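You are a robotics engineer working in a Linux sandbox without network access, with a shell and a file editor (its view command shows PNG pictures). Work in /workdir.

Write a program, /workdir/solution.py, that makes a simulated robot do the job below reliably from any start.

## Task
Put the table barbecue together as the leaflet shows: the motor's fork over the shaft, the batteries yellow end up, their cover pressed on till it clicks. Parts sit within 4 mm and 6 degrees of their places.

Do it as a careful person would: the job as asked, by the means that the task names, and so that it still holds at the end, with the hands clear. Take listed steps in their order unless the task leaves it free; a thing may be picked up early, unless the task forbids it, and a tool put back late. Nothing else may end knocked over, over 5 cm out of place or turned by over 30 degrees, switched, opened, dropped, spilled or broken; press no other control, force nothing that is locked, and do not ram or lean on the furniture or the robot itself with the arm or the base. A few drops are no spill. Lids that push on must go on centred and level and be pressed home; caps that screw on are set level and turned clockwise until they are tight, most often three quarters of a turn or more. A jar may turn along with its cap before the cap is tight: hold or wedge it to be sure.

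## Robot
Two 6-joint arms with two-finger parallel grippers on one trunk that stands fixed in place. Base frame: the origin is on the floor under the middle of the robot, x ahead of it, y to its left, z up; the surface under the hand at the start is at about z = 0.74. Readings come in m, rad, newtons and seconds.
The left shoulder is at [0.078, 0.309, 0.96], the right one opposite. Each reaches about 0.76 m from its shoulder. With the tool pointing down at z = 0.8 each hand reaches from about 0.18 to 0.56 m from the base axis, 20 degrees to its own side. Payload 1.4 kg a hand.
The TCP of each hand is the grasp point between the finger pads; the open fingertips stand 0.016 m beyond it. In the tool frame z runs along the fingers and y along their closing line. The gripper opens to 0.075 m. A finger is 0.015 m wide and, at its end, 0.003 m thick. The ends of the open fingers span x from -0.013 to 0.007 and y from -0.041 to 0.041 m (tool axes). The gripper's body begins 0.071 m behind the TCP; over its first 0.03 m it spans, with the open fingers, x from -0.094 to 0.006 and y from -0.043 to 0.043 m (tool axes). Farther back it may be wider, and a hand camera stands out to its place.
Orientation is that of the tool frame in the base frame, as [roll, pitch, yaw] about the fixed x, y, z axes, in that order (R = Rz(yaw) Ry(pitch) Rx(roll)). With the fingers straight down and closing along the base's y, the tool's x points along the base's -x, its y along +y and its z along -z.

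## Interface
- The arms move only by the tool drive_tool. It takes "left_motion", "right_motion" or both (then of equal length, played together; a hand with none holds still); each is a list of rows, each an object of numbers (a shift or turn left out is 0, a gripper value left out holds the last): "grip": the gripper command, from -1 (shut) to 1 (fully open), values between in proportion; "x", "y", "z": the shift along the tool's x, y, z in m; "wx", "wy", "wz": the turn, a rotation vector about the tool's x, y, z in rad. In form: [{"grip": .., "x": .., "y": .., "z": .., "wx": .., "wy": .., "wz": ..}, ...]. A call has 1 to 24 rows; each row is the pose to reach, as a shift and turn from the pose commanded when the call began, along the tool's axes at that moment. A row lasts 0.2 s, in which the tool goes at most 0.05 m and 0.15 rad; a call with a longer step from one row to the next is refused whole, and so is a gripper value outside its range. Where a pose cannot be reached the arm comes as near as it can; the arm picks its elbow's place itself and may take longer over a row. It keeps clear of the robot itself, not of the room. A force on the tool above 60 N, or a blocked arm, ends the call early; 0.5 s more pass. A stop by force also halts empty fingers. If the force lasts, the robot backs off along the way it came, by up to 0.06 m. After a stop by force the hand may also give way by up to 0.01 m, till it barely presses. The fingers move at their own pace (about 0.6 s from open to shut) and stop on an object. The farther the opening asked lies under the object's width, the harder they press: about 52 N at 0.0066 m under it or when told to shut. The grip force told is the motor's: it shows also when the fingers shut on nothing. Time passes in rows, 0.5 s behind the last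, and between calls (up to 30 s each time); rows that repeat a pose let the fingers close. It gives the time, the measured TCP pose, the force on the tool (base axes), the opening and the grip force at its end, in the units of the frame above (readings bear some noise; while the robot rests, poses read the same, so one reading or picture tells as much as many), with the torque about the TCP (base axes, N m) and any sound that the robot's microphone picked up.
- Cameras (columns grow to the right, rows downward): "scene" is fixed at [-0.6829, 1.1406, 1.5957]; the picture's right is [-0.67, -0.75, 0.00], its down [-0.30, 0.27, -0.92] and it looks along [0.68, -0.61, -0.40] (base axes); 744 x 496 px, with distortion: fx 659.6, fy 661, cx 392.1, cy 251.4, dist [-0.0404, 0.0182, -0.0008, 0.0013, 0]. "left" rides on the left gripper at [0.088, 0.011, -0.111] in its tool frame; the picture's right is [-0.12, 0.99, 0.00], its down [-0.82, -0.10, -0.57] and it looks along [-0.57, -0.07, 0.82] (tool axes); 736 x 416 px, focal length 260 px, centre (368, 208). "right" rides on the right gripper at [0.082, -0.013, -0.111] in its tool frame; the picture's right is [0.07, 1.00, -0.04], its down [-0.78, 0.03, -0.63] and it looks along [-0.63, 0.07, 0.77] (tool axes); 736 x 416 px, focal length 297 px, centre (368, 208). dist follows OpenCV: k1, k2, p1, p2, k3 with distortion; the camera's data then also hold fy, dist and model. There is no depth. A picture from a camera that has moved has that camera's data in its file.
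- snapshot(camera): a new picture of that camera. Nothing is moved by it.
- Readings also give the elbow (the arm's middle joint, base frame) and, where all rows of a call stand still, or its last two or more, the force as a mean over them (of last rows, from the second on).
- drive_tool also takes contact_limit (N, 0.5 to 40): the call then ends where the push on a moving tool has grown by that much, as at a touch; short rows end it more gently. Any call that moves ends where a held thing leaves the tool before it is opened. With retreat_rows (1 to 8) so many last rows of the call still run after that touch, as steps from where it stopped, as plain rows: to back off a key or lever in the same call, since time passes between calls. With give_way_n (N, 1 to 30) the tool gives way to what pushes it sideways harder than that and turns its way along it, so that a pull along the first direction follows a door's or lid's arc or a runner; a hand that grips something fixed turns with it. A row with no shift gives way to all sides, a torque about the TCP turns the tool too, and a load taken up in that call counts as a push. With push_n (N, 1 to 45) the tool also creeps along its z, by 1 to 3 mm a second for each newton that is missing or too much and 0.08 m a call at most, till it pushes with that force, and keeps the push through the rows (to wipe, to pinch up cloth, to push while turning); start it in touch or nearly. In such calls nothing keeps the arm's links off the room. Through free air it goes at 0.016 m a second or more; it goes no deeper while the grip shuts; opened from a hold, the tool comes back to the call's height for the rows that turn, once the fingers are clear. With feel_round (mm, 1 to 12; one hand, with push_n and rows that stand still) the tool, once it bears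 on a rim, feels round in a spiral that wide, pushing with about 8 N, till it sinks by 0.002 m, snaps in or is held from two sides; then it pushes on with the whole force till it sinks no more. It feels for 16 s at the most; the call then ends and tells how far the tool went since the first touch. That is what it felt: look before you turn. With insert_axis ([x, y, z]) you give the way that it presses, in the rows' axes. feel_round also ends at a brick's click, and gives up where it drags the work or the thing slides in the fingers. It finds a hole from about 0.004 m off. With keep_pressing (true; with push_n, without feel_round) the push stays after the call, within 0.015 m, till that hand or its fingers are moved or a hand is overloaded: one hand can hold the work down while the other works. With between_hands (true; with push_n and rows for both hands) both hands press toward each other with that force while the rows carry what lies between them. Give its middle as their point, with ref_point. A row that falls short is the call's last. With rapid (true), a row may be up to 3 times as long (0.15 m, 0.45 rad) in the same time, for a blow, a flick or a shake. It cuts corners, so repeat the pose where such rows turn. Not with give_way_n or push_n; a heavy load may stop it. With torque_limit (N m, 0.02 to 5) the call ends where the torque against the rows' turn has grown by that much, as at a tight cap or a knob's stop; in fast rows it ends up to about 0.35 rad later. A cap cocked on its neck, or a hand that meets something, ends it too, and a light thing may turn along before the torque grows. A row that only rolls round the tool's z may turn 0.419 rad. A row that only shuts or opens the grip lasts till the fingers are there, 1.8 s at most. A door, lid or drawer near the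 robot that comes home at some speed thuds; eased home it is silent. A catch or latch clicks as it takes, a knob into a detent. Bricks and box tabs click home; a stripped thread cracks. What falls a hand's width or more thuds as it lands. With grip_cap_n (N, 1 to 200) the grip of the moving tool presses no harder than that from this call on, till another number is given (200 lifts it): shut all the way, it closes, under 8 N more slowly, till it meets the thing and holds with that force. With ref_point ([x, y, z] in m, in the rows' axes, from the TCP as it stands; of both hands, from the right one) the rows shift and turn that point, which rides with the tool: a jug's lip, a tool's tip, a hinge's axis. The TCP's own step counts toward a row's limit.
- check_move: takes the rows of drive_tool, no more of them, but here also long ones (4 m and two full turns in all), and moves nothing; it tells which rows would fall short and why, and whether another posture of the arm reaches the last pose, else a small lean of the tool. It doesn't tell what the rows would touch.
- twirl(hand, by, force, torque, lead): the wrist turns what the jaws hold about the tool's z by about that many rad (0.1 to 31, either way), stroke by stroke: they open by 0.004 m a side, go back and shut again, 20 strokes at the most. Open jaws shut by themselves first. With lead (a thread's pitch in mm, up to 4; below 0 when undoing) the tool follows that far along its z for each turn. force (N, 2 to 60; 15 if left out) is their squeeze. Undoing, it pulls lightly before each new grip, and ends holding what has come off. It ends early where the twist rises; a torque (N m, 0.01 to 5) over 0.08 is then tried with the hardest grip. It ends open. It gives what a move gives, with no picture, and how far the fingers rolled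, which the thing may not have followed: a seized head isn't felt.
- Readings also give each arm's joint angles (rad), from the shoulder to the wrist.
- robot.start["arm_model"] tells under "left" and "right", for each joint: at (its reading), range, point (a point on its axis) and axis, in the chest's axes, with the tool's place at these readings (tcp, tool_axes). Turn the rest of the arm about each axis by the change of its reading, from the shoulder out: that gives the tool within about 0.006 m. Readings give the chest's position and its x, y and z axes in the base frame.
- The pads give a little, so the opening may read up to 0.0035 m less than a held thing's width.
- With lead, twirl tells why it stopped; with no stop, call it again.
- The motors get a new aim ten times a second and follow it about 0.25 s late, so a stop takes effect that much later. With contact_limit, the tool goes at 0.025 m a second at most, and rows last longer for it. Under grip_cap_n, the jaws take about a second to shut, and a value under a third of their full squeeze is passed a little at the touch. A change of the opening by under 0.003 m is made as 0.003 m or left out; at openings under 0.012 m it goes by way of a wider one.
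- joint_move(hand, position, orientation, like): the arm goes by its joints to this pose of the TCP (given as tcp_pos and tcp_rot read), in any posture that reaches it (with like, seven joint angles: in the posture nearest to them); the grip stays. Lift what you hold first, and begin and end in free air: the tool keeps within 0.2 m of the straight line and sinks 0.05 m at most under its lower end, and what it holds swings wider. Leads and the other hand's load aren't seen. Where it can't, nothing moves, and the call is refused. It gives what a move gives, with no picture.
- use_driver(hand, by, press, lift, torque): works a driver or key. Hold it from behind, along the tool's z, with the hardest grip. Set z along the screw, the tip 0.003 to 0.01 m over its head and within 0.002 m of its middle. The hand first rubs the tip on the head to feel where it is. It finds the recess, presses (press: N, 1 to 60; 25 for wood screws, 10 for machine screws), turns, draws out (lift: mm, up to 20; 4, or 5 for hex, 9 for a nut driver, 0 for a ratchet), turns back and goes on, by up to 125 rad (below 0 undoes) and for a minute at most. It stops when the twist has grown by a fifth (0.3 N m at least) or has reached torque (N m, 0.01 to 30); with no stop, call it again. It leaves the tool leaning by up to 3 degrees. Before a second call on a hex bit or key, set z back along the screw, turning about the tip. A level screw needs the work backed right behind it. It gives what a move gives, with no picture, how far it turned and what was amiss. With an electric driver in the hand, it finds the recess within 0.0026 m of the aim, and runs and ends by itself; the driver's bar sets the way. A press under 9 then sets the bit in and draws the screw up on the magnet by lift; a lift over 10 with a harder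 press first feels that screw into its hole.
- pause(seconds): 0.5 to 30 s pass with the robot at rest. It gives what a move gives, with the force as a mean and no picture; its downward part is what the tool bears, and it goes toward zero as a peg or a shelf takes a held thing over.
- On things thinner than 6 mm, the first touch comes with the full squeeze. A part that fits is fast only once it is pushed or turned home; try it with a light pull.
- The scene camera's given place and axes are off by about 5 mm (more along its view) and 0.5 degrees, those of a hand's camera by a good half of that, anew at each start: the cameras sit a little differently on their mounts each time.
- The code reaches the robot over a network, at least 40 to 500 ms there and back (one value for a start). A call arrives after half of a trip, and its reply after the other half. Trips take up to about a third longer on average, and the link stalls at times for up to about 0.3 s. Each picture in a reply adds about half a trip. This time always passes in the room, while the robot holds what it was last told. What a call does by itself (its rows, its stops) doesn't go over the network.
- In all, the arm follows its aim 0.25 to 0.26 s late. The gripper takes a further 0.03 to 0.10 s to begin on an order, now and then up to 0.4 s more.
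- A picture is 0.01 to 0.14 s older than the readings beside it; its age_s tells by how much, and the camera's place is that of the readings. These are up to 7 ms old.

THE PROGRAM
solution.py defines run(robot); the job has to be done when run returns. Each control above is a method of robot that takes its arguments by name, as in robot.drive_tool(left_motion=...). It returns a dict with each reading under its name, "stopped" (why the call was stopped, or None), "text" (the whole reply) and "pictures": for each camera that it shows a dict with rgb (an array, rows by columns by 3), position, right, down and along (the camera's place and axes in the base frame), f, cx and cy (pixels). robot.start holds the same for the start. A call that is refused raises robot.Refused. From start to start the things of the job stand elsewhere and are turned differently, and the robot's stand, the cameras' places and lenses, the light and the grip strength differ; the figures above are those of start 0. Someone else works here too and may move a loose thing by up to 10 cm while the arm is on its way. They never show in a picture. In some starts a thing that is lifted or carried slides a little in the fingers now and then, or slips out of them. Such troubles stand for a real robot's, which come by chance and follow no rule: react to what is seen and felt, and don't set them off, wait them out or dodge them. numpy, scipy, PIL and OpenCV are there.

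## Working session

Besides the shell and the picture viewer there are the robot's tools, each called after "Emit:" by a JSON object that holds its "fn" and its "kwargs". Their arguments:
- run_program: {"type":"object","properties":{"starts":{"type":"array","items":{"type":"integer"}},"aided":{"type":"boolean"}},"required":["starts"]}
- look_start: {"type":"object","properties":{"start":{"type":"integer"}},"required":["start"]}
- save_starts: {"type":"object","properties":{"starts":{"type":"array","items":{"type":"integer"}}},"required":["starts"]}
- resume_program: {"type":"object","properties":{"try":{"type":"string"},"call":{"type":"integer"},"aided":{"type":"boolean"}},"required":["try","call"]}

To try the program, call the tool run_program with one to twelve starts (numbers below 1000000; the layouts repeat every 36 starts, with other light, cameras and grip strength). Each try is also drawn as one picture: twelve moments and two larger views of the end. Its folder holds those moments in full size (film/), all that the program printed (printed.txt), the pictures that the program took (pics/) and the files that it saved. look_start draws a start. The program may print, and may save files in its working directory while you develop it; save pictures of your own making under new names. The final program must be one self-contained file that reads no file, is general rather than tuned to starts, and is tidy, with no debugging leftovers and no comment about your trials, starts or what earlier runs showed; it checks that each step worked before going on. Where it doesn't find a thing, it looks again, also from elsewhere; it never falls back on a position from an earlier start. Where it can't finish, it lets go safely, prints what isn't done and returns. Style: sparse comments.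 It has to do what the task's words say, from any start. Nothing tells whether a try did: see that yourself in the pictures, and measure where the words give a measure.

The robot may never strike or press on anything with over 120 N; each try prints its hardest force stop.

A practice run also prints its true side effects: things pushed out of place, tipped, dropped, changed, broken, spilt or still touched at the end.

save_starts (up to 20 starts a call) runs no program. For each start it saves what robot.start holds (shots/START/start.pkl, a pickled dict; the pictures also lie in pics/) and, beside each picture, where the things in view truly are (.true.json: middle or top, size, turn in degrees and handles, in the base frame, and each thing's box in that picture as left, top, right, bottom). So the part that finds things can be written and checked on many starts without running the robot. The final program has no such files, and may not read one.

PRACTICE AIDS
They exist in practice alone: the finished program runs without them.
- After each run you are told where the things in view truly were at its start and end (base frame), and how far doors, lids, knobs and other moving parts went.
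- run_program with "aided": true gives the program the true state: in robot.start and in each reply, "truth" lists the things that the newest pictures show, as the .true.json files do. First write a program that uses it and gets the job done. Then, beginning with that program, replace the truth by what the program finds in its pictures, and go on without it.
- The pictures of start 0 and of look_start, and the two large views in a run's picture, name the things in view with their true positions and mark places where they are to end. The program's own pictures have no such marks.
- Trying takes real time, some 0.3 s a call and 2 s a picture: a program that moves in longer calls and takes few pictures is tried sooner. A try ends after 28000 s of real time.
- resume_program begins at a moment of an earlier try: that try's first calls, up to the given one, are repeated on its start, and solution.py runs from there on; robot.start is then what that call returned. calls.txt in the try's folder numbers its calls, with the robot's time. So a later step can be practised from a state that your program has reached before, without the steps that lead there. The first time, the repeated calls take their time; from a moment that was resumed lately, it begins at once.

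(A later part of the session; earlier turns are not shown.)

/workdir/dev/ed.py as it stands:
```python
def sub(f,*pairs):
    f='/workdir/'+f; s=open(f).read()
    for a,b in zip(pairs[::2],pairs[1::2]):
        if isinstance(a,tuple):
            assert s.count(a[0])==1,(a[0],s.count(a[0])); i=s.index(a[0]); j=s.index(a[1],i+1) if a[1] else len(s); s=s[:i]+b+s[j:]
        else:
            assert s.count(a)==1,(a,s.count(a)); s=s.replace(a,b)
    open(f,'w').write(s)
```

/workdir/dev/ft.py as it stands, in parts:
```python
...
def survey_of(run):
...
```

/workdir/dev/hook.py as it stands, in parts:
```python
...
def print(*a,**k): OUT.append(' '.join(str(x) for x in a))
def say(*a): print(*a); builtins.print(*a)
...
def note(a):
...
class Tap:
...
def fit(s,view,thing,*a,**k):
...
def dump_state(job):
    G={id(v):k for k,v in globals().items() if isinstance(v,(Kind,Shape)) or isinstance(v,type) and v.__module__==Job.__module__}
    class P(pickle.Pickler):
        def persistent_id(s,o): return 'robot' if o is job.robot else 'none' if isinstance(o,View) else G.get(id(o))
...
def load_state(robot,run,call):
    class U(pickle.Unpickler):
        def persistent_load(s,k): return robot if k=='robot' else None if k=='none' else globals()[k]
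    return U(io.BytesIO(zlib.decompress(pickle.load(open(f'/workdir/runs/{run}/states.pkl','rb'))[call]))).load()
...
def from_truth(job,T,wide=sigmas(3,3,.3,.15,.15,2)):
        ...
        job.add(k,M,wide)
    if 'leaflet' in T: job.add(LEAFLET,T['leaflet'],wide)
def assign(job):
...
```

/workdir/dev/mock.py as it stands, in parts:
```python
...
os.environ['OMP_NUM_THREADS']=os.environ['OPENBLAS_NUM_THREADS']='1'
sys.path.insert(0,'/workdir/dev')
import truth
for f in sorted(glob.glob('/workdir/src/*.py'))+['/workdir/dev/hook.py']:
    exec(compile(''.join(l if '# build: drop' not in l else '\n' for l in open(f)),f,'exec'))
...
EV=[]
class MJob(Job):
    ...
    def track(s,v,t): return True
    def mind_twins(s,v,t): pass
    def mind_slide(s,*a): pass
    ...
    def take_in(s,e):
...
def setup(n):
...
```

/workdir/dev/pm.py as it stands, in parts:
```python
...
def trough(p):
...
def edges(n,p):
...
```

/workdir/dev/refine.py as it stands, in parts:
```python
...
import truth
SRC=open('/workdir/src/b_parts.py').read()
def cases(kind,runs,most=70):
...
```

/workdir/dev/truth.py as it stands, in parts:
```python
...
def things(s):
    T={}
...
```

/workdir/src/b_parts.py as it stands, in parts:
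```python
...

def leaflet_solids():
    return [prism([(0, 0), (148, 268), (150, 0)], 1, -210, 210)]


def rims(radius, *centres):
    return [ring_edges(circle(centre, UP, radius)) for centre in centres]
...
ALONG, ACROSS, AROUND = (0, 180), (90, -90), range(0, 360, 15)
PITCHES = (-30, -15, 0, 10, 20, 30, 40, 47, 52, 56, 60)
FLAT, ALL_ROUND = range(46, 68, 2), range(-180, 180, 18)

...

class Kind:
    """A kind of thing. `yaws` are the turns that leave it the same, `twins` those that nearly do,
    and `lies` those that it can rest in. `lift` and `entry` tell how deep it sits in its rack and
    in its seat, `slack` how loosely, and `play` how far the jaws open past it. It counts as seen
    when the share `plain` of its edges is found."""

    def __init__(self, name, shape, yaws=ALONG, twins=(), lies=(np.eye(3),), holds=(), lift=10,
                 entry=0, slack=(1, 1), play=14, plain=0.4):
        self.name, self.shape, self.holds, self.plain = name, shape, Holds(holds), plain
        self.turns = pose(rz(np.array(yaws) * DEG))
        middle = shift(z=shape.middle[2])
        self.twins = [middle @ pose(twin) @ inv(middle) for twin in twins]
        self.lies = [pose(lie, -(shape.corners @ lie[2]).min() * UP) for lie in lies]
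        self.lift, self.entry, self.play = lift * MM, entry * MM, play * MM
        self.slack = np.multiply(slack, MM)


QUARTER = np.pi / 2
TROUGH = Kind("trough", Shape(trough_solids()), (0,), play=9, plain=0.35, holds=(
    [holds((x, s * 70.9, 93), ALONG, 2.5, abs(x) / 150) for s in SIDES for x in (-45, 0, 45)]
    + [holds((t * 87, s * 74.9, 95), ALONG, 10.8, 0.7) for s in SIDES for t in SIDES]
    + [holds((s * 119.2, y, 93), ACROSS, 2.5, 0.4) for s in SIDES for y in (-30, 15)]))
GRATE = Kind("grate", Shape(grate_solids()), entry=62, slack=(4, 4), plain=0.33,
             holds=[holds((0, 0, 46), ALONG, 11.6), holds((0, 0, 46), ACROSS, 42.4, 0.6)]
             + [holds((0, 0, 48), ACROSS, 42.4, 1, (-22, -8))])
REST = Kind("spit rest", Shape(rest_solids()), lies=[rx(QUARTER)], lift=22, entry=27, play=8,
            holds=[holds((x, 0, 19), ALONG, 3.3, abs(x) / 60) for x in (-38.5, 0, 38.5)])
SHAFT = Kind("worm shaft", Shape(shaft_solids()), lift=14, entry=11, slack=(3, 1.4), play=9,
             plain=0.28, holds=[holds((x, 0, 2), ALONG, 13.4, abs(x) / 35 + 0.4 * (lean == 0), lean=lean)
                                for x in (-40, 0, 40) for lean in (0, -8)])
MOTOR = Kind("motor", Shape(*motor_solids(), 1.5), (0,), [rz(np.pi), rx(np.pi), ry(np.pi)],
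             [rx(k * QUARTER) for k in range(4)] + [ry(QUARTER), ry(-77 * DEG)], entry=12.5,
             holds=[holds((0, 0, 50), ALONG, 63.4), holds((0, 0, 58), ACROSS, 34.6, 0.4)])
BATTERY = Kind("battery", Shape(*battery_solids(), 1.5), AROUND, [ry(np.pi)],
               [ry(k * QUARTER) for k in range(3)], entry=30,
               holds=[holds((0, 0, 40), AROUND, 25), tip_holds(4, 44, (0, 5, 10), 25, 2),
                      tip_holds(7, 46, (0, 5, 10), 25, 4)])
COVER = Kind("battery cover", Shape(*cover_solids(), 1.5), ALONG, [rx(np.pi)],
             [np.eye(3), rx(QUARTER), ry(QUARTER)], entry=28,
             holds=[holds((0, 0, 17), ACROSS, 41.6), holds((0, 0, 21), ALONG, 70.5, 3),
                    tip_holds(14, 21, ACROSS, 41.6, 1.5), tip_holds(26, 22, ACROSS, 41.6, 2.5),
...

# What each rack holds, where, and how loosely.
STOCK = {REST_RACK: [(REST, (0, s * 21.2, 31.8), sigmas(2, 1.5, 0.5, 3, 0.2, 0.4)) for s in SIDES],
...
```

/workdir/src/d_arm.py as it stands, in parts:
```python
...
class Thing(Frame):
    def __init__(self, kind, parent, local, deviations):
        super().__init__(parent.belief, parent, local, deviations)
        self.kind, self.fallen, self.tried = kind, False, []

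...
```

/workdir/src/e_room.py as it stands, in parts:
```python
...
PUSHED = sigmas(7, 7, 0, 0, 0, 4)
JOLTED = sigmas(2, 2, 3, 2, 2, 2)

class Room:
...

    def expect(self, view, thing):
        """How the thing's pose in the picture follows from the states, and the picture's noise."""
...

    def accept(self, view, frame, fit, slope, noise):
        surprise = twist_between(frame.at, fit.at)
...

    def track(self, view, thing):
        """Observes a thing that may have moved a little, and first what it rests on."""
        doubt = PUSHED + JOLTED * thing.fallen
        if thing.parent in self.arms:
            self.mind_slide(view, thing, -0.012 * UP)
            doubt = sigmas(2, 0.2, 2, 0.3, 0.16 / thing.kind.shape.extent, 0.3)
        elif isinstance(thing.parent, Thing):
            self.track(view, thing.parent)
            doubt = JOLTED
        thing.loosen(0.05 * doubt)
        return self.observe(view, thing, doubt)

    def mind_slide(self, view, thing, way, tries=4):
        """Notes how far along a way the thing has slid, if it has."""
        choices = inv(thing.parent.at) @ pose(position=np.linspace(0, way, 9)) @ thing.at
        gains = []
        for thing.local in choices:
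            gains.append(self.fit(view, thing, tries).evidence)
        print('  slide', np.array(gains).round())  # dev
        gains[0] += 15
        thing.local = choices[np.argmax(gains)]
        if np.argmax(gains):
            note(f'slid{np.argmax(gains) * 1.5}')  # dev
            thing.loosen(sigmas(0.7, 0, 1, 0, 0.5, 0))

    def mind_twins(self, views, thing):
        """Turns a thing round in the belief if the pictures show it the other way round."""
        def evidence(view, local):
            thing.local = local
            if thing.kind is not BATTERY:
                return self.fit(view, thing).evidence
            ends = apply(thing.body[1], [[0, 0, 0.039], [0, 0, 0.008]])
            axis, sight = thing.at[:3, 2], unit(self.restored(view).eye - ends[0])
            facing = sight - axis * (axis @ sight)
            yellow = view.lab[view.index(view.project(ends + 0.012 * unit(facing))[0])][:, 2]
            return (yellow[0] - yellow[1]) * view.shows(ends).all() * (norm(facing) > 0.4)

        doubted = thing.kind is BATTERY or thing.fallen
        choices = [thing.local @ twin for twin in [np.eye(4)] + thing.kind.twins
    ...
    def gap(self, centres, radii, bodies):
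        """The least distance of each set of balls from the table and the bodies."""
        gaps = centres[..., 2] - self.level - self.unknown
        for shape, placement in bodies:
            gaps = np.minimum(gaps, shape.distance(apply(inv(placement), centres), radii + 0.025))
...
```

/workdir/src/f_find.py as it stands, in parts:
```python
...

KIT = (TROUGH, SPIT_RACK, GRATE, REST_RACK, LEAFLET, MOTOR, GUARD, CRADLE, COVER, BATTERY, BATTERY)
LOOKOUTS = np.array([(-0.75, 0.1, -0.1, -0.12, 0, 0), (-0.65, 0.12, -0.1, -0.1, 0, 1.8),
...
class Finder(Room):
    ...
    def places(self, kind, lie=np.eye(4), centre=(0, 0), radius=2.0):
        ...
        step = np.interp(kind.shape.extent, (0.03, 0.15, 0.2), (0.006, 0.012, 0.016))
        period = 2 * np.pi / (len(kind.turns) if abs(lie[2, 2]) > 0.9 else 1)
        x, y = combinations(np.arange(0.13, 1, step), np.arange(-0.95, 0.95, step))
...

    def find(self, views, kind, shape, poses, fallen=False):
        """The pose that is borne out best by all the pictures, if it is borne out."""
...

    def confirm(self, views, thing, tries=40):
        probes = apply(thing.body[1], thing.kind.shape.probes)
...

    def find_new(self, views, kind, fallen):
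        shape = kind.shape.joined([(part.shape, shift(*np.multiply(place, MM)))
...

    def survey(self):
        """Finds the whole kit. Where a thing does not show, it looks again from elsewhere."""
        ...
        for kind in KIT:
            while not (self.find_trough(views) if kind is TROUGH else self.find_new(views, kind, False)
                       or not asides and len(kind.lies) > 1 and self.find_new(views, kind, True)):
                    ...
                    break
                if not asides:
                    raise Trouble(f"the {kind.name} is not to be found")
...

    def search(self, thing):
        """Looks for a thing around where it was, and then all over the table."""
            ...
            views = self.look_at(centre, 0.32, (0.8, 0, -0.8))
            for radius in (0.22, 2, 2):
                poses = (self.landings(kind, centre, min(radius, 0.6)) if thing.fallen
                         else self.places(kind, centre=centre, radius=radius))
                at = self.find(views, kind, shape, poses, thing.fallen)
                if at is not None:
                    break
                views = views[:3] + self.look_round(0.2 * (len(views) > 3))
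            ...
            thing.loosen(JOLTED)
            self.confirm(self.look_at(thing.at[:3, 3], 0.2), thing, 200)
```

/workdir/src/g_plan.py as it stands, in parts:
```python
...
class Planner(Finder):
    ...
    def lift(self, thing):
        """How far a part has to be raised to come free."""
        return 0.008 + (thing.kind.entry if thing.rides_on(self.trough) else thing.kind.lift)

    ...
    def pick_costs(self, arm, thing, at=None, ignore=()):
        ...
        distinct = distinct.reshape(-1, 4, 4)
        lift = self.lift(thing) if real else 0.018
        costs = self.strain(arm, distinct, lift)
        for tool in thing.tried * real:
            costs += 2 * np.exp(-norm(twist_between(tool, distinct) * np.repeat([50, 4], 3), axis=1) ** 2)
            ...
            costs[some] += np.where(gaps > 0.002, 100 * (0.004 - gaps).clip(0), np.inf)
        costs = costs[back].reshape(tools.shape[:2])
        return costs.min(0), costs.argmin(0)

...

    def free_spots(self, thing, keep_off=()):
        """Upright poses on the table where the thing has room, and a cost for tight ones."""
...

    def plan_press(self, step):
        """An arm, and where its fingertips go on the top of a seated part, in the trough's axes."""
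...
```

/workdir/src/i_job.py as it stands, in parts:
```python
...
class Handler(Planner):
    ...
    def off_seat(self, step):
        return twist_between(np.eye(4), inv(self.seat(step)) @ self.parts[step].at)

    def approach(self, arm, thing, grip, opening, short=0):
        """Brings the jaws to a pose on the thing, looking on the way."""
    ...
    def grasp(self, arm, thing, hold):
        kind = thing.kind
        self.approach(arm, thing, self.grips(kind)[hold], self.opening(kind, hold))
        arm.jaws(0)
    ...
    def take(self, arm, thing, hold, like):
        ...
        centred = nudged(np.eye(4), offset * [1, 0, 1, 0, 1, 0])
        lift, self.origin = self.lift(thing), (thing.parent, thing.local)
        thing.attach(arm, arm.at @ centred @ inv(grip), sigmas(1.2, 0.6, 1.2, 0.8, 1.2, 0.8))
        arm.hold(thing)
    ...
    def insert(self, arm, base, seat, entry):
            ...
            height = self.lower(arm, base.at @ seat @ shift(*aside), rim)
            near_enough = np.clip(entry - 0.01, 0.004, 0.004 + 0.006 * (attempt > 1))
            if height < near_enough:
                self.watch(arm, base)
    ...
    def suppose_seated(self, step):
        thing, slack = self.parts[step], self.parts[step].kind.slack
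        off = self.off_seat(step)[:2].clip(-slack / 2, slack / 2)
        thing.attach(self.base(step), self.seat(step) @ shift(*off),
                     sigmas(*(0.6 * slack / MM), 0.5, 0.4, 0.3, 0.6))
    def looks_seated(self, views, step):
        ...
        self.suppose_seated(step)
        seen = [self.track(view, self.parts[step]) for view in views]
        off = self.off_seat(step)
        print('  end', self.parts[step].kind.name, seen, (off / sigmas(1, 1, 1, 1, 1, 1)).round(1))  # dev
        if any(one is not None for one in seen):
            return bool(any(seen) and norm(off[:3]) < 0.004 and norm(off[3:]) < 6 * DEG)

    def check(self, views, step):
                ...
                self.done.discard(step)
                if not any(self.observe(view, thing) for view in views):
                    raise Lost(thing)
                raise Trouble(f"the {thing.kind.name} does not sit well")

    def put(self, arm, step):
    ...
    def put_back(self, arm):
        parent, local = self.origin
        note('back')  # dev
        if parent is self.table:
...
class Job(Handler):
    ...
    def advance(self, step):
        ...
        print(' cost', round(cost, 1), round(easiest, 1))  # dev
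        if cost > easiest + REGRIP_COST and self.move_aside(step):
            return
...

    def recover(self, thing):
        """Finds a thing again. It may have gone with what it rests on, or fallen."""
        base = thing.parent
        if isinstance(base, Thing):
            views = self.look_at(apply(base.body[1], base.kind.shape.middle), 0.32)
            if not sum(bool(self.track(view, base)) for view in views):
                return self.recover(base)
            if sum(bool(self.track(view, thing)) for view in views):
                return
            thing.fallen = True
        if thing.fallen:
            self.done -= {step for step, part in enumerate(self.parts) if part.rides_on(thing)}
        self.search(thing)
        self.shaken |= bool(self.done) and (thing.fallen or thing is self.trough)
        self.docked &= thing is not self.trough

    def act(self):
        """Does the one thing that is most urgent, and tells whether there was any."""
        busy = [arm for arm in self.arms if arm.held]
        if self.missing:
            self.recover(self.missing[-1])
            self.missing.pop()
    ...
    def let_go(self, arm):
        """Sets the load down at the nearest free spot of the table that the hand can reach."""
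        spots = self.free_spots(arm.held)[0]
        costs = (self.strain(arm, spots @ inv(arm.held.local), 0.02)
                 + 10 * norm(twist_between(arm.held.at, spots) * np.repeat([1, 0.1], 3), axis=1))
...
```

View /workdir/view/a.png

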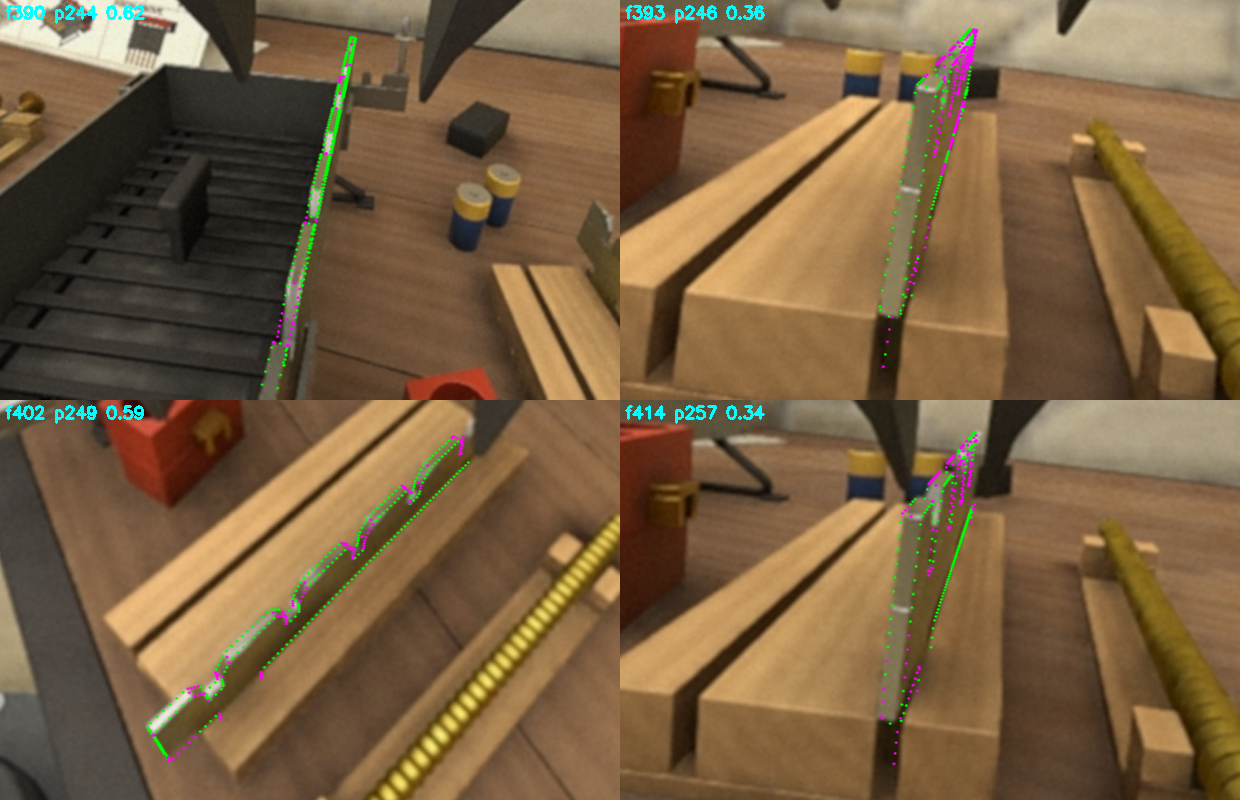

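```bash
cd /workdir && cp -r src /tmp/src_022 && cat > /tmp/e.py <<'E'
import sys; sys.path.insert(0,'/workdir/dev')
from ed import sub
sub('src/b_parts.py',
('def leaflet_solids','def rims'),'''def leaflet_solids(size):
    """A board that leans back over its foot. Only the board has edges."""
    wedge = prism(size * np.array([(0, 1), (150, 261), (200, 0)]), 1, -210 * size, 210 * size)
    wedge.edges = ring_edges(wedge.corners[[0, 1, 4, 3]])
    return [wedge]


''',
'range(-180, 180, 18)','range(-180, 180, 15)',
('class Kind:','# What each rack'),'''class Kind:
    """A kind of thing. `yaws` and `rolls` are the turns that leave it the same, `twins` those that
    nearly do, and `lies` those that it can rest in. `lift` and `entry` tell how deep it sits in its
    rack and in its seat, `slack` how loosely, and `play` how far the jaws open past it. It counts
    as seen when the share `plain` of its edges is found."""

    def __init__(self, name, shape, yaws=ALONG, rolls=(0,), twins=(), lies=(np.eye(3),), holds=(),
                 lift=10, entry=0, slack=(1, 1), play=14, plain=0.4):
        self.name, self.shape, self.holds, self.plain = name, shape, Holds(holds), plain
        roll, yaw = combinations(rolls, yaws)
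        self.turns, self.period = pose(rz(yaw * DEG) @ rx(roll * DEG)), 2 * np.pi / len(yaws)
        self.turn_costs = (roll != 0) * (2 + np.abs(roll) / 30)
        middle = shift(z=shape.middle[2])
        self.twins = [middle @ pose(twin) @ inv(middle) for twin in twins]
        self.lies = [pose(lie, -(shape.corners @ lie[2]).min() * UP) for lie in lies]
        self.lift, self.entry, self.play = lift * MM, entry * MM, play * MM
        self.slack = np.multiply(slack, MM)


QUARTER = np.pi / 2
TROUGH = Kind("trough", Shape(trough_solids()), (0,), play=9, plain=0.35, holds=(
    [holds((x, s * 70.9, 93), ALONG, 2.5, abs(x) / 150) for s in SIDES for x in (-45, 0, 45)]
    + [holds((t * 87, s * 74.9, 95), ALONG, 10.8, 0.7) for s in SIDES for t in SIDES]
    + [holds((s * 119.2, y, 93), ACROSS, 2.5, 0.4) for s in SIDES for y in (-30, 15)]))
GRATE = Kind("grate", Shape(grate_solids()), entry=62, slack=(4, 4), plain=0.33,
             holds=[holds((0, 0, 46), ALONG, 11.6), holds((0, 0, 46), ACROSS, 42.4, 0.6),
                    holds((0, 0, 48), ACROSS, 42.4, 1, (-22, -8))])
REST = Kind("spit rest", Shape(rest_solids()), lies=[rx(QUARTER)], lift=22, entry=27, play=8, plain=0.3,
            holds=[holds((x, 0, 19), ALONG, 3.3, abs(x) / 60) for x in (-38.5, 0, 38.5)]
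            + [holds((x, -s * 6, 18.45), ALONG, 37, RESCUE + abs(x) / 60, [0], s * 90)
               for x in (-38.5, 0, 38.5) for s in SIDES])
SHAFT = Kind("worm shaft", Shape(shaft_solids()), rolls=ROLLS, lift=14, entry=11, slack=(3, 1.4),
             play=9, plain=0.28,
             holds=[holds((x, 0, 2), ALONG, 13.4, abs(x) / 35 + 0.4 * (lean == 0), lean=lean)
                    for x in (-40, 0, 40) for lean in (0, -8)]
             + [holds((s * 80, 0, 2), ALONG, 13.4, RESCUE) for s in SIDES])
MOTOR = Kind("motor", Shape(*motor_solids(), 1.5), (0,), twins=[rz(np.pi), rx(np.pi), ry(np.pi)],
             lies=[rx(k * QUARTER) for k in range(4)] + [ry(QUARTER), ry(-77 * DEG)], entry=12.5,
             holds=[holds((0, 0, 50), ALONG, 63.4), holds((0, 0, 58), ACROSS, 34.6, 0.4),
                    holds((0, 0, 33), ALONG, 63.4, RESCUE, ALL_ROUND),
                    holds((0, 0, 16), ACROSS, 34.6, RESCUE, [p for p in ALL_ROUND if abs(p) > 80])])
BATTERY = Kind("battery", Shape(*battery_solids(), 1.5), AROUND, twins=[ry(np.pi)],
               lies=[ry(k * QUARTER) for k in range(3)], entry=30,
               holds=[holds((0, 0, 40), AROUND, 25), tip_holds(4, 44, (0, 5, 10), 25, 2),
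                      tip_holds(7, 46, (0, 5, 10), 25, 4), holds((0, 0, 27), [0], 25, RESCUE, ALL_ROUND)])
COVER = Kind("battery cover", Shape(*cover_solids(), 1.5), twins=[rx(np.pi)],
             lies=[np.eye(3), rx(QUARTER), ry(QUARTER)], entry=28,
             holds=[holds((0, 0, 17), ACROSS, 41.6), holds((0, 0, 21), ALONG, 70.5, 3),
                    tip_holds(14, 21, ACROSS, 41.6, 1.5), tip_holds(26, 22, ACROSS, 41.6, 2.5),
                    tip_holds(14, 22, ALONG, 70.5, 4.5),
                    holds((0, 0, 14.5), ACROSS, 41.6, RESCUE, ALL_ROUND),
                    holds((-16, 0, 14.5), [0], 28.7, RESCUE, (70, 90, 110), 90),
                    holds((-16, 0, 14.5), [0], 28.7, RESCUE, (70, 90, 110), -90)])
SPIT = Kind("spit", Shape(spit_solids()), (0,), ROLLS, lift=14, entry=17, slack=(3, 1.2), play=6,
            holds=[holds((x, 0, 0), ALONG, 3.8, x / 100) for x in (0, 35)]
            + [holds((-80, 0, 0), ALONG, 18, 1), holds((80, 0, 0), ALONG, 3.8, RESCUE)])
GUARD = Kind("cog guard", Shape(*guard_solids()), lies=[np.eye(3), rx(116 * DEG)], entry=16,
             holds=[holds((0, 0, 17), AROUND, 19.2), tip_holds(4, 21, AROUND, 19.2, 2)])
REST_RACK = Kind("rack of the rests", Shape(rest_rack_solids()))
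CRADLE = Kind("cradle of the shaft", Shape(cradle_solids()))
SPIT_RACK = Kind("rack of the spits", Shape(spit_rack_solids()), (0,))
LEAFLETS = [Kind("leaflet", Shape(leaflet_solids(size), step=6), (0,), plain=0.62)
            for size in np.arange(0.86, 1.15, 0.02)]

''',
'PITCHES = (-30','ROLLS = (0, 12, -12, 25, -25, 40, -40)\nRESCUE = 4.5  # the cost of a hold that is meant for fallen parts\nPITCHES = (-30')

sub('src/e_room.py',
'JOLTED = sigmas(2, 2, 3, 2, 2, 2)','RATTLED = sigmas(1, 1, 0.3, 0.7, 0.2, 0.4)\nJOLTED = sigmas(2, 2, 3, 2, 2, 2)',
('    def expect(self','    def accept'),'''    def end_on(self, view, thing):
        """A hand's own camera cannot tell how deep the shaft lies in its fingers."""
        return thing.kind is SHAFT and thing.parent is view.frame.parent

    def expect(self, view, thing):
        """How the thing's pose in the picture follows from the states, and the picture's noise."""
        self.restored(view)
        sight = thing.at[:3, 3] - view.eye
        slope = thing.slope() - lever(sight) @ view.frame.slope()
        slope[:3, 0] -= sight
        blur = 0.1 * MM + 0.25 * norm(sight) / view.f
        blind = both(thing.parent.at[:3, :3]) * sigmas(8, 0, 8, 0, 4, 0) * self.end_on(view, thing)
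        return slope, np.diag([blur] * 3 + [blur / thing.kind.shape.extent] * 3) ** 2 + blind @ blind.T

''',
('    def track(self','    def mind_twins'),'''    def track(self, view, thing):
        """Observes a thing that may have moved a little, and first what it rests on."""
        doubt = PUSHED + JOLTED * thing.fallen
        if self.end_on(view, thing):
            return self.observe(view, thing)
        if thing.parent in self.arms:
            self.mind_slide(view, thing, -0.012 * UP)
            doubt = sigmas(2, 0.2, 2, 0.3, 0.16 / thing.kind.shape.extent, 0.3)
        elif isinstance(thing.parent, Thing):
            self.track(view, thing.parent)
            doubt = RATTLED
        thing.loosen(0.05 * doubt)
        return self.observe(view, thing, doubt)

    def choose(self, views, thing, poses, tries, doubt=np.zeros(6)):
        """Moves a thing to the one of the poses that the pictures bear out clearly better, if any."""
        choices, gains = [thing.local, *(inv(thing.parent.at) @ poses)], []
        for thing.local in choices:
            gains.append(sum(self.fit(view, thing, tries, doubt).evidence for view in views))
        print('  slide', np.array(gains).round())  # dev
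        gains[0] += 12 + 0.05 * abs(gains[0])
        thing.local = choices[np.argmax(gains)]
        return np.argmax(gains)

    def mind_slide(self, view, thing, way, tries=4):
        """Notes how far along a way the thing has slid, if it has."""
        z = thing.at[2, 3]  # dev
        if self.choose([view], thing, pose(position=np.linspace(way / 8, way, 8)) @ thing.at, tries):
            note(f'slid{(z - thing.at[2, 3]) / MM:.0f}')  # dev
            thing.loosen(sigmas(0.7, 0, 1, 0, 0.5, 0))

    def mind_jolt(self, views, thing):
        """Notes if a thing lies askew, or beside where it is thought to be."""
        poses = [self.fit(view, thing, 200, widening * JOLTED).at for view in views for widening in (1, 2.5)]
        if self.choose(views, thing, poses, 10, JOLTED / 4):
            thing.loosen(JOLTED)

''')

sub('src/f_find.py',
'LEAFLET, MOTOR','LEAFLETS[0], MOTOR',
'period = 2 * np.pi / (len(kind.turns) if abs(lie[2, 2]) > 0.9 else 1)','period = kind.period if abs(lie[2, 2]) > 0.9 else 2 * np.pi',
('    def find(self','    def confirm'),'''    def appraise(self, views, shape, at, doubt, tries=20):
        """How well the best pictures bear out a supposed pose, and the pose as they have it."""
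        probes = apply(at, shape.probes * self.scale)
        sizes = [view.shows(probes).mean() * view.f / norm(at[:3, 3] - view.eye) for view in views]
        fits = [self.trial_fit(views[k], shape, at, doubt, tries) for k in np.argsort(sizes)[-5:]]
        weights = np.sqrt([fit.length for fit in fits])
        shares = weights * [fit.score for fit in fits] / (weights.sum() + 4)
        return shares.sum(), nudged(at, twist_between(at, fits[shares.argmax()].at) * (doubt > 0))

    def find(self, views, kind, shape, poses, fallen=False, likely=()):
        """The pose that is borne out best by all the pictures, with its score."""
        known, results = self.all(kind) if fallen else self.things, []
        doubt = np.repeat([0.002, 0.003 / shape.extent], 3) * [1, 1, fallen, fallen, fallen, 1]
        found = list(self.candidates(views, known, shape, poses, doubt, 20 if fallen else 10))
        for at, merit in found + [(at, found[0][1]) for at in likely]:
            score, at = self.appraise(views, shape, at, doubt)
            results.append((score + 0.3 * merit, score, at))
        self.results = results  # dev
        print('  find', kind.name, max(results, key=lambda r: r[0])[2][:3, 3] * 1000, np.array(sorted([r[:2] for r in results])[::-1][:4]).ravel(), [round(r[1], 2) for r in results[len(found):]])  # dev
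        return max(results, key=lambda result: result[0])[1:]

''',
('    def find_new','    def survey'),'''    def find_leaflet(self, views):
        """The leaflet's size is its own. A few sizes are searched for, then those near to each."""
        results = []
        for kinds in np.reshape(LEAFLETS, (3, 5)):
            at = self.find(views, kinds[2], kinds[2].shape, self.places(kinds[2]))[1]
            results += [(*self.appraise(views, kind.shape, at, PUSHED, 60), kind) for kind in kinds]
        score, at, kind = max(results, key=lambda result: result[0])
        print('  leaflet', np.array([r[0] for r in results]), at[:3, 3])  # dev
        if score > kind.plain:
            self.add(kind, at, STANDING)
        return score > kind.plain

    def find_new(self, views, kind, fallen=False):
        if kind is TROUGH or kind in LEAFLETS:
            return self.find_trough(views) if kind is TROUGH else self.find_leaflet(views)
        shape = kind.shape.joined([(part.shape, shift(*np.multiply(place, MM)))
                                   for part, place, _ in STOCK.get(kind, ())])
        poses = self.landings(kind, (0, 0), 2) if fallen else self.places(kind)
        score, at = self.find(views, kind, shape, poses, fallen)
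        if score < kind.plain - 0.04:
            return False
        thing = self.add(kind, at, STANDING + PUSHED + JOLTED * fallen)
        thing.fallen = fallen
        self.confirm(views, thing)
        return True

''',
('            while not (self.find_trough','                if not asides:'),'''            while not (self.find_new(views, kind)
                       or not asides and len(kind.lies) > 1 and self.find_new(views, kind, True)):
                if not asides and kind in LEAFLETS:
                    break
''',
'    def search(self, thing):','    def search(self, thing, likely):',
'''                at = self.find(views, kind, shape, poses, thing.fallen)
                if at is not None:
                    break''','''                score, at = self.find(views, kind, shape, poses, thing.fallen, likely)
                if score > kind.plain + margin:
                    break''',
'for radius in (0.22, 2, 2):','for radius, margin in ((0.22, 0.08), (2, 0), (2, -0.04)):',
'''            self.confirm(self.look_at(thing.at[:3, 3], 0.2), thing, 200)
''','''            self.confirm(self.look_at(thing.at[:3, 3], 0.2), thing, 200)
        if kind in (SHAFT, SPIT):
            thing.local = thing.local @ pose(rx(-np.arctan2(*thing.at[2, 1:3])))
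        elif kind is BATTERY and abs(thing.at[2, 2]) < 0.9:
            thing.local = thing.local @ pose(rz(np.arctan2(*thing.at[2, 1::-1])))
''')

sub('src/e_room.py',
"        gaps = centres[..., 2] - self.level - self.unknown\n","        gaps = centres[..., 2] - self.level - self.unknown + 0.003 * (radii < 0.002)\n")

sub('src/g_plan.py',
"        return 0.008 + (thing.kind.entry if thing.rides_on(self.trough) else thing.kind.lift)",
"""        kind = thing.kind
        return 0.008 + (kind.entry if thing.rides_on(self.trough) or thing.fallen else kind.lift)""",
"        costs = costs[back].reshape(tools.shape[:2])\n","        costs = costs[back].reshape(tools.shape[:2]) + kind.turn_costs[:, None]\n",
('    def free_spots','    def plan_press'),'''    def free_spots(self, thing, lie, keep_off=()):
        """Poses on the table where the thing has room, and a cost for tight ones."""
        period = thing.kind.period if abs(lie[2, 2]) > 0.9 else 2 * np.pi
        x, y, yaw = combinations(np.arange(0.2, 0.72, 0.025), np.arange(-0.75, 0.5, 0.025),
                                 np.arange(0, period - DEG, 30 * DEG))
        spots = pose(rz(yaw), np.c_[x, y, 0 * x + self.level])
        bodies = [t.body for t in self.things if t is not thing] + list(keep_off)
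        outline = footprint(apply(lie, thing.kind.shape.probes) * self.scale)
        room = least_on(self.free_map(bodies), spots, outline)
        good = (room > 0.018) & (least_on(self.inland, spots, outline) > 0.003)
        return spots[good] @ self.lying(lie), 40 * (0.045 - room[good]).clip(0)

    def stopovers(self, thing, picks, seats, keep_off):
        """Batches of spots to set a part down at, with their costs: first those from which it may
        go straight on, and for a fallen part then roomy ones, to turn it over in."""
        kind, grips = thing.kind, self.grips(thing.kind)
        spots, crowded = self.free_spots(thing, kind.lies[0], keep_off)

        def cheapest(arm, costs):
            holds = [k for k in np.lexsort((costs, ~kind.holds.usual)) if np.isfinite(costs[k])][:40]
            turns = kind.turns[kind.turn_costs == 0]
            tools = (turns[::len(turns) // 6 or 1, None] @ grips[holds]).reshape(-1, 4, 4)
            return (self.strain(arm, spots[:, None] @ tools, 0.02, rough=True)
                    + np.resize(costs[holds], len(tools))).min(1, initial=np.inf)

        rough = (np.minimum(*map(cheapest, self.arms, picks + kind.holds.costs))
                 + np.minimum(*map(cheapest, self.arms, seats))
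                 + crowded + norm(spots[:, :3, 3] - thing.at[:3, 3], axis=1))
        order = np.argsort(rough)[:min(60, np.isfinite(rough).sum())]
        for first in range(0, len(order), 10):
            yield [(spots[k], crowded[k]) for k in order[first:first + 10]]
        roomy = []
        for lie, arm in product(kind.lies * int(thing.fallen), self.arms):
            spots, crowded = self.free_spots(thing, lie, keep_off)
            order = np.argsort(crowded + 5 * np.abs(norm((spots[:, :3, 3] - arm.foot)[:, :2], axis=1) - 0.36)
                               + np.abs(spots[:, 1, 3]))
            firsts = np.unique(spots[order, :3, :3].round(3) + 0, True, axis=0)[1]
            roomy += [(spots[k], crowded[k]) for k in order[firsts]]
        if roomy:
            yield roomy

    def plan_shift(self, step, keep_off=()):
        """Where to set a step's part down on the cheapest way to its seat: arm, hold, turn, spot."""
        thing, kind = self.parts[step], STEPS[step][0]
        picks, likes = np.swapaxes([self.pick_costs(arm, thing) for arm in self.arms], 0, 1)
        seats = np.array([kind.holds.costs if keep_off else self.seat_costs(arm, step) for arm in self.arms])
        for batch in self.stopovers(thing, picks, seats, keep_off):
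            spots, crowded = zip(*batch)
            there, turns = np.moveaxis([[self.pick_costs(arm, thing, spot) for arm in self.arms]
                                        for spot in spots], 2, 0)
            to_go = seats
            for _ in range(1 + 3 * thing.fallen):
                onward = (there + to_go).min((1, 2)) + crowded + REGRIP_COST
                costs = there + kind.holds.costs + onward[:, None, None]
                to_go = np.minimum(seats, costs.min(0))
            if np.isfinite(costs + picks).any():
                best = spot, side, hold = np.unravel_index((costs + picks).argmin(), costs.shape)
                return self.arms[side], hold, int(likes[side, hold]), spots[spot] @ kind.turns[int(turns[best])]
        return None

''')

sub('src/i_job.py',
'''            near_enough = np.clip(entry - 0.01, 0.004, 0.004 + 0.006 * (attempt > 1))
''','''            deep = 0.003 if thing.kind is SHAFT else 0.01
            near_enough = np.clip(entry - deep, 0.004, 0.004 + 0.006 * (attempt > 1))
''',
'''        seen = [self.track(view, self.parts[step]) for view in views]
''','''        for view in views:
            self.track(view, self.base(step))
        self.mind_jolt(views, self.parts[step])
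        seen = [self.observe(view, self.parts[step]) for view in views]
''',
'''        return twist_between(np.eye(4), inv(self.seat(step)) @ self.parts[step].at)
''','''        off = twist_between(np.eye(4), inv(self.seat(step)) @ self.parts[step].at)
        return off * [1, 1, 1, STEPS[step][0] not in (SHAFT, SPIT), 1, STEPS[step][0] is not BATTERY]
''',
'''                if not any(self.observe(view, thing) for view in views):
                    raise Lost(thing)
                raise Trouble(f"the {thing.kind.name} does not sit well")
''','''                thing.fallen = True
                raise Lost(thing)
''',
('    def recover(self','    def act(self'),'''    def recover(self, thing):
        """Finds a thing again. It may have gone with what it rests on, or fallen."""
        base = thing.parent
        if isinstance(base, Thing) and not thing.fallen:
            views = self.look_at(apply(base.body[1], base.kind.shape.middle), 0.32)
            if not sum(bool(self.track(view, base)) for view in views):
                return self.recover(base)
            if False not in [self.track(view, thing) for view in views]:
                return
            thing.fallen = True
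        steps = [step for step, part in enumerate(self.parts) if part.rides_on(thing) and thing.fallen]
        self.done -= set(steps)
        likely = [thing.at] + [self.seat(step) for step in steps[:1]]
        self.search(thing, likely + [parent.at @ local for parent, local in thing.origins[-1:]])
        if steps and self.in_seat(steps[0]):
            self.suppose_seated(steps[0])
            self.done, thing.fallen = self.done | set(steps), False
        self.shaken |= bool(self.done) and (bool(steps) or thing is self.trough)
        self.docked &= thing is not self.trough

''',
'''    def approach(self''','''    def in_seat(self, step):
        off = self.off_seat(step)
        return bool(norm(off[:3]) < 0.004 and norm(off[3:]) < 6 * DEG)

    def approach(self''',
'''        off = self.off_seat(step)
        print('  end', self.parts[step].kind.name, seen, (off / sigmas''','''        print('  end', self.parts[step].kind.name, seen, (self.off_seat(step) / sigmas''',
"bool(any(seen) and norm(off[:3]) < 0.004 and norm(off[3:]) < 6 * DEG)","any(seen) and self.in_seat(step)",
"        lift, self.origin = self.lift(thing), (thing.parent, thing.local)\n","        lift = self.lift(thing)\n        thing.origins.append((thing.parent, thing.local))\n",
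"parent, local = self.origin\n","parent, local = arm.held.origins[-1]\n",
"        spots = self.free_spots(arm.held)[0]\n","        spots = np.concatenate([self.free_spots(arm.held, lie)[0] for lie in arm.held.kind.lies])\n",
"        if cost > easiest + REGRIP_COST and self.move_aside(step):","        regrip = REGRIP_COST + RESCUE * thing.fallen if thing.parent is self.table else 2 * HOPELESS_COST\n        if cost > easiest + regrip and self.move_aside(step):")
sub('src/d_arm.py',"self.kind, self.fallen, self.tried = kind, False, []","self.kind, self.fallen, self.tried, self.origins = kind, False, [], []")
sub('dev/hook.py',"job.add(LEAFLET,","job.add(LEAFLETS[9],",
"    class P(pickle.Pickler):","    G.update({id(k):f'LEAFLETS[{i}]' for i,k in enumerate(LEAFLETS)})\n    class P(pickle.Pickler):","globals()[k]","eval(k)")
E
python /tmp/e.py && cat > /tmp/lf.py <<'E'
import sys; sys.path.insert(0,'/workdir/dev')
from ft import *
for run in sys.argv[1:]:
    job,V,true=survey_of(run)
    for k in KIT[:4]: job.find_new(V,k)
    t=time.time(); job.find_new(V,KIT[4]); say(run,OUT[-1].replace('0.','.').replace('  ',' ')[8:],round(time.time()-t))
E
(python /tmp/lf.py 019_start1 019_start9 020_start27 020_start29 020_start4 > /tmp/l1 2>&1 &  python /tmp/lf.py 022_start18 022_start27 022_start6 > /tmp/l2 2>&1; wait; cat /tmp/l1 /tmp/l2); cat dev/mock.py; cat dev/r0.py
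```

```text
019_start1  [.58 .54 .56 .55 .58 .57 .65 .69 .64 .59 .62 .7 .85 .86 .8 ] [.71 .29 .75] 23
019_start9  [.57 .57 .61 .62 .67 .72 .7 .64 .7 .76 .89 .9 .86 .75 .64] [.6 .38 .75] 22
020_start27  [.54 .54 .58 .57 .59 .66 .63 .66 .71 .76 .87 .87 .74 .7 .69] [.53 .63 .75] 19
020_start29  [.66 .65 .63 .68 .78 .89 .8 .68 .63 .63 .7 .7 .71 .71 .71] [.7 .37 .75] 21
020_start4  [.59 .6 .62 .63 .65 .69 .75 .73 .64 .73 .84 .91 .86 .8 .64] [.75 .3 .75] 19
022_start18  [.59 .69 .68 .63 .65 .76 .9 .87 .68 .68 .63 .63 .62 .61 .6 ] [.68 .49 .74] 24
022_start27  [.47 .5 .54 .55 .63 .64 .65 .67 .72 .8 .9 .89 .75 .69 .7 ] [.53 .63 .75] 21
022_start6  [.66 .65 .75 .88 .81 .55 .55 .54 .57 .57 .55 .55 .55 .55 .55] [.76 .37 .73] 22
# kinematic mock: runs the planning of the whole job on true layouts. mock.py 0,1,2 [seed for displaced things]
import re,sys,time,glob,pickle,builtins,traceback,os
os.environ['OMP_NUM_THREADS']=os.environ['OPENBLAS_NUM_THREADS']='1'
sys.path.insert(0,'/workdir/dev')
import truth
for f in sorted(glob.glob('/workdir/src/*.py'))+['/workdir/dev/hook.py']:
    exec(compile(''.join(l if '# build: drop' not in l else '\n' for l in open(f)),f,'exec'))
LEAF=pickle.load(open('/workdir/dev/leaf.pkl','rb'))
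class Mock:
    class Refused(Exception): pass
    def __init__(s,n): s.start=truth.start(n); s.r={k:v for k,v in s.start.items() if k!='pictures'}; s.r.update(stopped=None,text=''); s.rows=0; s.gap=1; s.gw=0
    def put(s,side,M): s.r[side+'_tcp_pos']=M[:3,3].tolist(); s.r[side+'_tcp_rot']=Rotation.from_matrix(M[:3,:3]).as_euler('xyz').tolist()
    def drive_tool(s,**k):
        for arm in s.job.arms:
            side=arm.side; rows=k.get(side+'_motion')
            if not rows: continue
            M=pose(Rotation.from_euler('xyz',s.r[side+'_tcp_rot']).as_matrix(),s.r[side+'_tcp_pos'])
            P=M@nudged(np.eye(4),np.array([[0]*6]+[[r[c] for c in('x','y','z','wx','wy','wz')] for r in rows],float)); d=twist_between(P[:-1],P[1:])
            assert norm(d[:,:3],axis=1).max()<.05 and norm(d[:,3:],axis=1).max()<.15,d
            sp=arm.joints_for(P)[1].min()
            if sp<0: EV.append(f'REACH{sp:.2f}')
            s.put(side,P[-1]); s.rows+=len(rows)+3
            if 'grip' in rows[0]: s.r[side+'_gripper_width']=max(s.gw,(rows[0]['grip']+1)/2*.075)
        return dict(s.r,heard='click')
    def joint_move(s,**k): return dict(s.r)
EV=[]
class MJob(Job):
    def look(s,arm=None): return None
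    def track(s,v,t): return True
    def mind_twins(s,v,t): pass
    def mind_slide(s,*a): pass
    def take_stock(s): pass
    def take_in(s,e):
        EV.append(f'<{e}>'); super().take_in(e); s.bad=getattr(s,'bad',0)+1
        if s.bad>2: raise Trouble('')
    def grasp(s,arm,t,h):
        s.robot.gw=t.kind.holds.widths[h]*s.scale
        EV.append(f"{t.kind.name.split()[-1][:2]}{arm.side[0].upper()}{round(np.degrees(np.arccos(-(t.at[:3,:3]@t.kind.holds.axes[h])[2,2].clip(-1,1))))}"+'*'*int(t.kind.holds.rows[h,6]>1.1))
        super().grasp(arm,t,h); s.robot.gw=0
    def set_down(s,*a,**k): super().set_down(*a,**k); EV[-1]='('+EV[-1]+')'
    def drag(s,p):
        super().drag(p); t=s.trough.at; EV[-1]=f'[{EV[-1]} {t[0,3]:.2f},{t[1,3]:.2f},{yaw_of(t)/DEG:.0f}]'
        if 0 in s.done: s.parts[0].local=s.seat_on_trough(0)@shift(.003,.002)
def setup(n):
    m=Mock(n); job=m.job=MJob(m); T={'leaflet':LEAF[n%36]}
    for t in truth.things(n): T.setdefault(t['name'].split()[-1],[]).append(t)
    from_truth(job,T); assign(job); return job
def displace(job,t,rng):
    o=footprint(t.kind.shape.probes*job.scale); fm=job.free_map([x.body for x in job.things if not x.rides_on(t)])
    for _ in range(200):
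        a=rng.uniform(0,6.28); d=rng.uniform(.05,.1); M=shift(d*np.cos(a),d*np.sin(a))@t.at@pose(rz(rng.uniform(-.3,.3)))
        if least_on(fm,M[None],o)[0]>.01 and M[0,3]>.22: t.local=inv(job.table.at)@M; return
if __name__=='__main__':
    V=os.environ.get('V')
    if not V: say=print
    for n in (range(36) if sys.argv[1]=='all' else range(0,36,2) if sys.argv[1]=='even' else range(1,36,2) if sys.argv[1]=='odd' else map(int,sys.argv[1].split(','))):
        t0=time.time(); EV.clear()
        try:
            job=setup(n); step=0
            if len(sys.argv)>2: displace(job,job.trough,np.random.default_rng([n,int(sys.argv[2])])); job.mark_table()
            job.work()
        except Trouble as e: EV.append(f'FAIL {e}')
        except Exception: EV.append(traceback.format_exc()[-600:])
        builtins.print(n,f'{time.time()-t0:.0f}s',re.sub(r'(sp[LR]\d+ ){6}','SP ',' '.join(EV)),flush=True)
_run=run
def run(robot):
    try: _run(Tap(robot)); NOTES.append(OUT[-1])
    except Exception: say(traceback.format_exc()[-700:])
    finish()
```

```bash
cd /workdir && python - <<'E'
import sys; sys.path.insert(0,'/workdir/dev')
from ed import sub
sub('src/b_parts.py','plain=0.62','plain=0.72')
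sub('dev/mock.py',"    def mind_slide(s,*a): pass\n","    def mind_slide(s,*a): pass\n    def mind_jolt(s,*a): pass\n    def observe(s,*a): return True\n")
open('dev/md.py','w').write('''# md.py layout steps count: mock of recovering a part that lies somewhere on the table
from mock import *
import mock
n=int(sys.argv[1]); job=setup(n); rng=np.random.default_rng(n)
for step in map(int,sys.argv[2].split(',')):
    while len(job.done)<step or any(a.held for a in job.arms) or step and not job.docked: job.act()
    for a in job.arms: job.park(a)
    t=job.parts[step]; home=t.parent,t.local
    for i in range(int(sys.argv[3])):
        k=(i+1)%len(t.kind.lies); S=job.free_spots(t,t.kind.lies[k])[0]; S=S[norm(S[:,:2,3]-job.trough.at[:2,3],axis=1)<.3]; S=S[rng.integers(len(S))]
        t.attach(job.table,nudged(S,sigmas(0,0,0,0,0,rng.uniform(-15,15))),STANDING); t.fallen=True; t.tried.clear(); job.done.discard(step); EV.clear(); job.bad=0; t0=time.time(); p=t.at[:2,3]
        try:
            for _ in range(14):
                if step in job.done: break
                try: job.act()
                except Trouble as e: job.take_in(e)
        except Trouble: EV[:]=EV[:-2]+['FAIL']
        builtins.print(n,step,'lie',k,p,f'{time.time()-t0:.0f}s',*EV,flush=True)
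        for a in job.arms: a.held=None
        job.suppose_seated(step); job.done.add(step); t.fallen=False; job.bad=0
''')
E
(python dev/mock.py 5 > /tmp/l1 2>&1 &  python dev/mock.py 27 > /tmp/l2 2>&1; wait; cat /tmp/l1 /tmp/l2); (timeout 400 python dev/md.py 12 1,2,3,5 3 > /tmp/l1 2>&1 &  timeout 400 python dev/md.py 9 4,7,8,14 3 > /tmp/l2 2>&1; wait; cat /tmp/l1 /tmp/l2)
```

```text
5 88s grL40 [trL10 0.41,0.01,174] [trL0 0.39,0.03,-177] grL10 reR10 reR30 shR8 moL10 baR0 baR47 coR30 SP guR10
27 98s grL10 (moL0) [trL0 0.36,0.06,-160] grL0 reR10 reR30 shR8 moL10 baR0 baL30 (coL47*) coL10 SP guR47
12 1 lie 0 [ 0.65 -0.17] 97s <no hand can bring the spit rest to its seat> FAIL
12 1 lie 0 [ 0.6  -0.12] 94s <no hand can bring the spit rest to its seat> FAIL
12 1 lie 0 [ 0.6 -0.2] 94s <no hand can bring the spit rest to its seat> FAIL
9 4 lie 1 [ 0.57 -0.2 ] 99s <no hand can bring the motor to its seat> FAIL
9 4 lie 2 [0.65 0.03] 98s <no hand can bring the motor to its seat> FAIL
9 4 lie 3 [ 0.62 -0.17] 95s <no hand can bring the motor to its seat> FAIL
9 7 lie 1 [0.62 0.03] 23s [trL0 0.36,-0.06,-167] grR10 coR60
```

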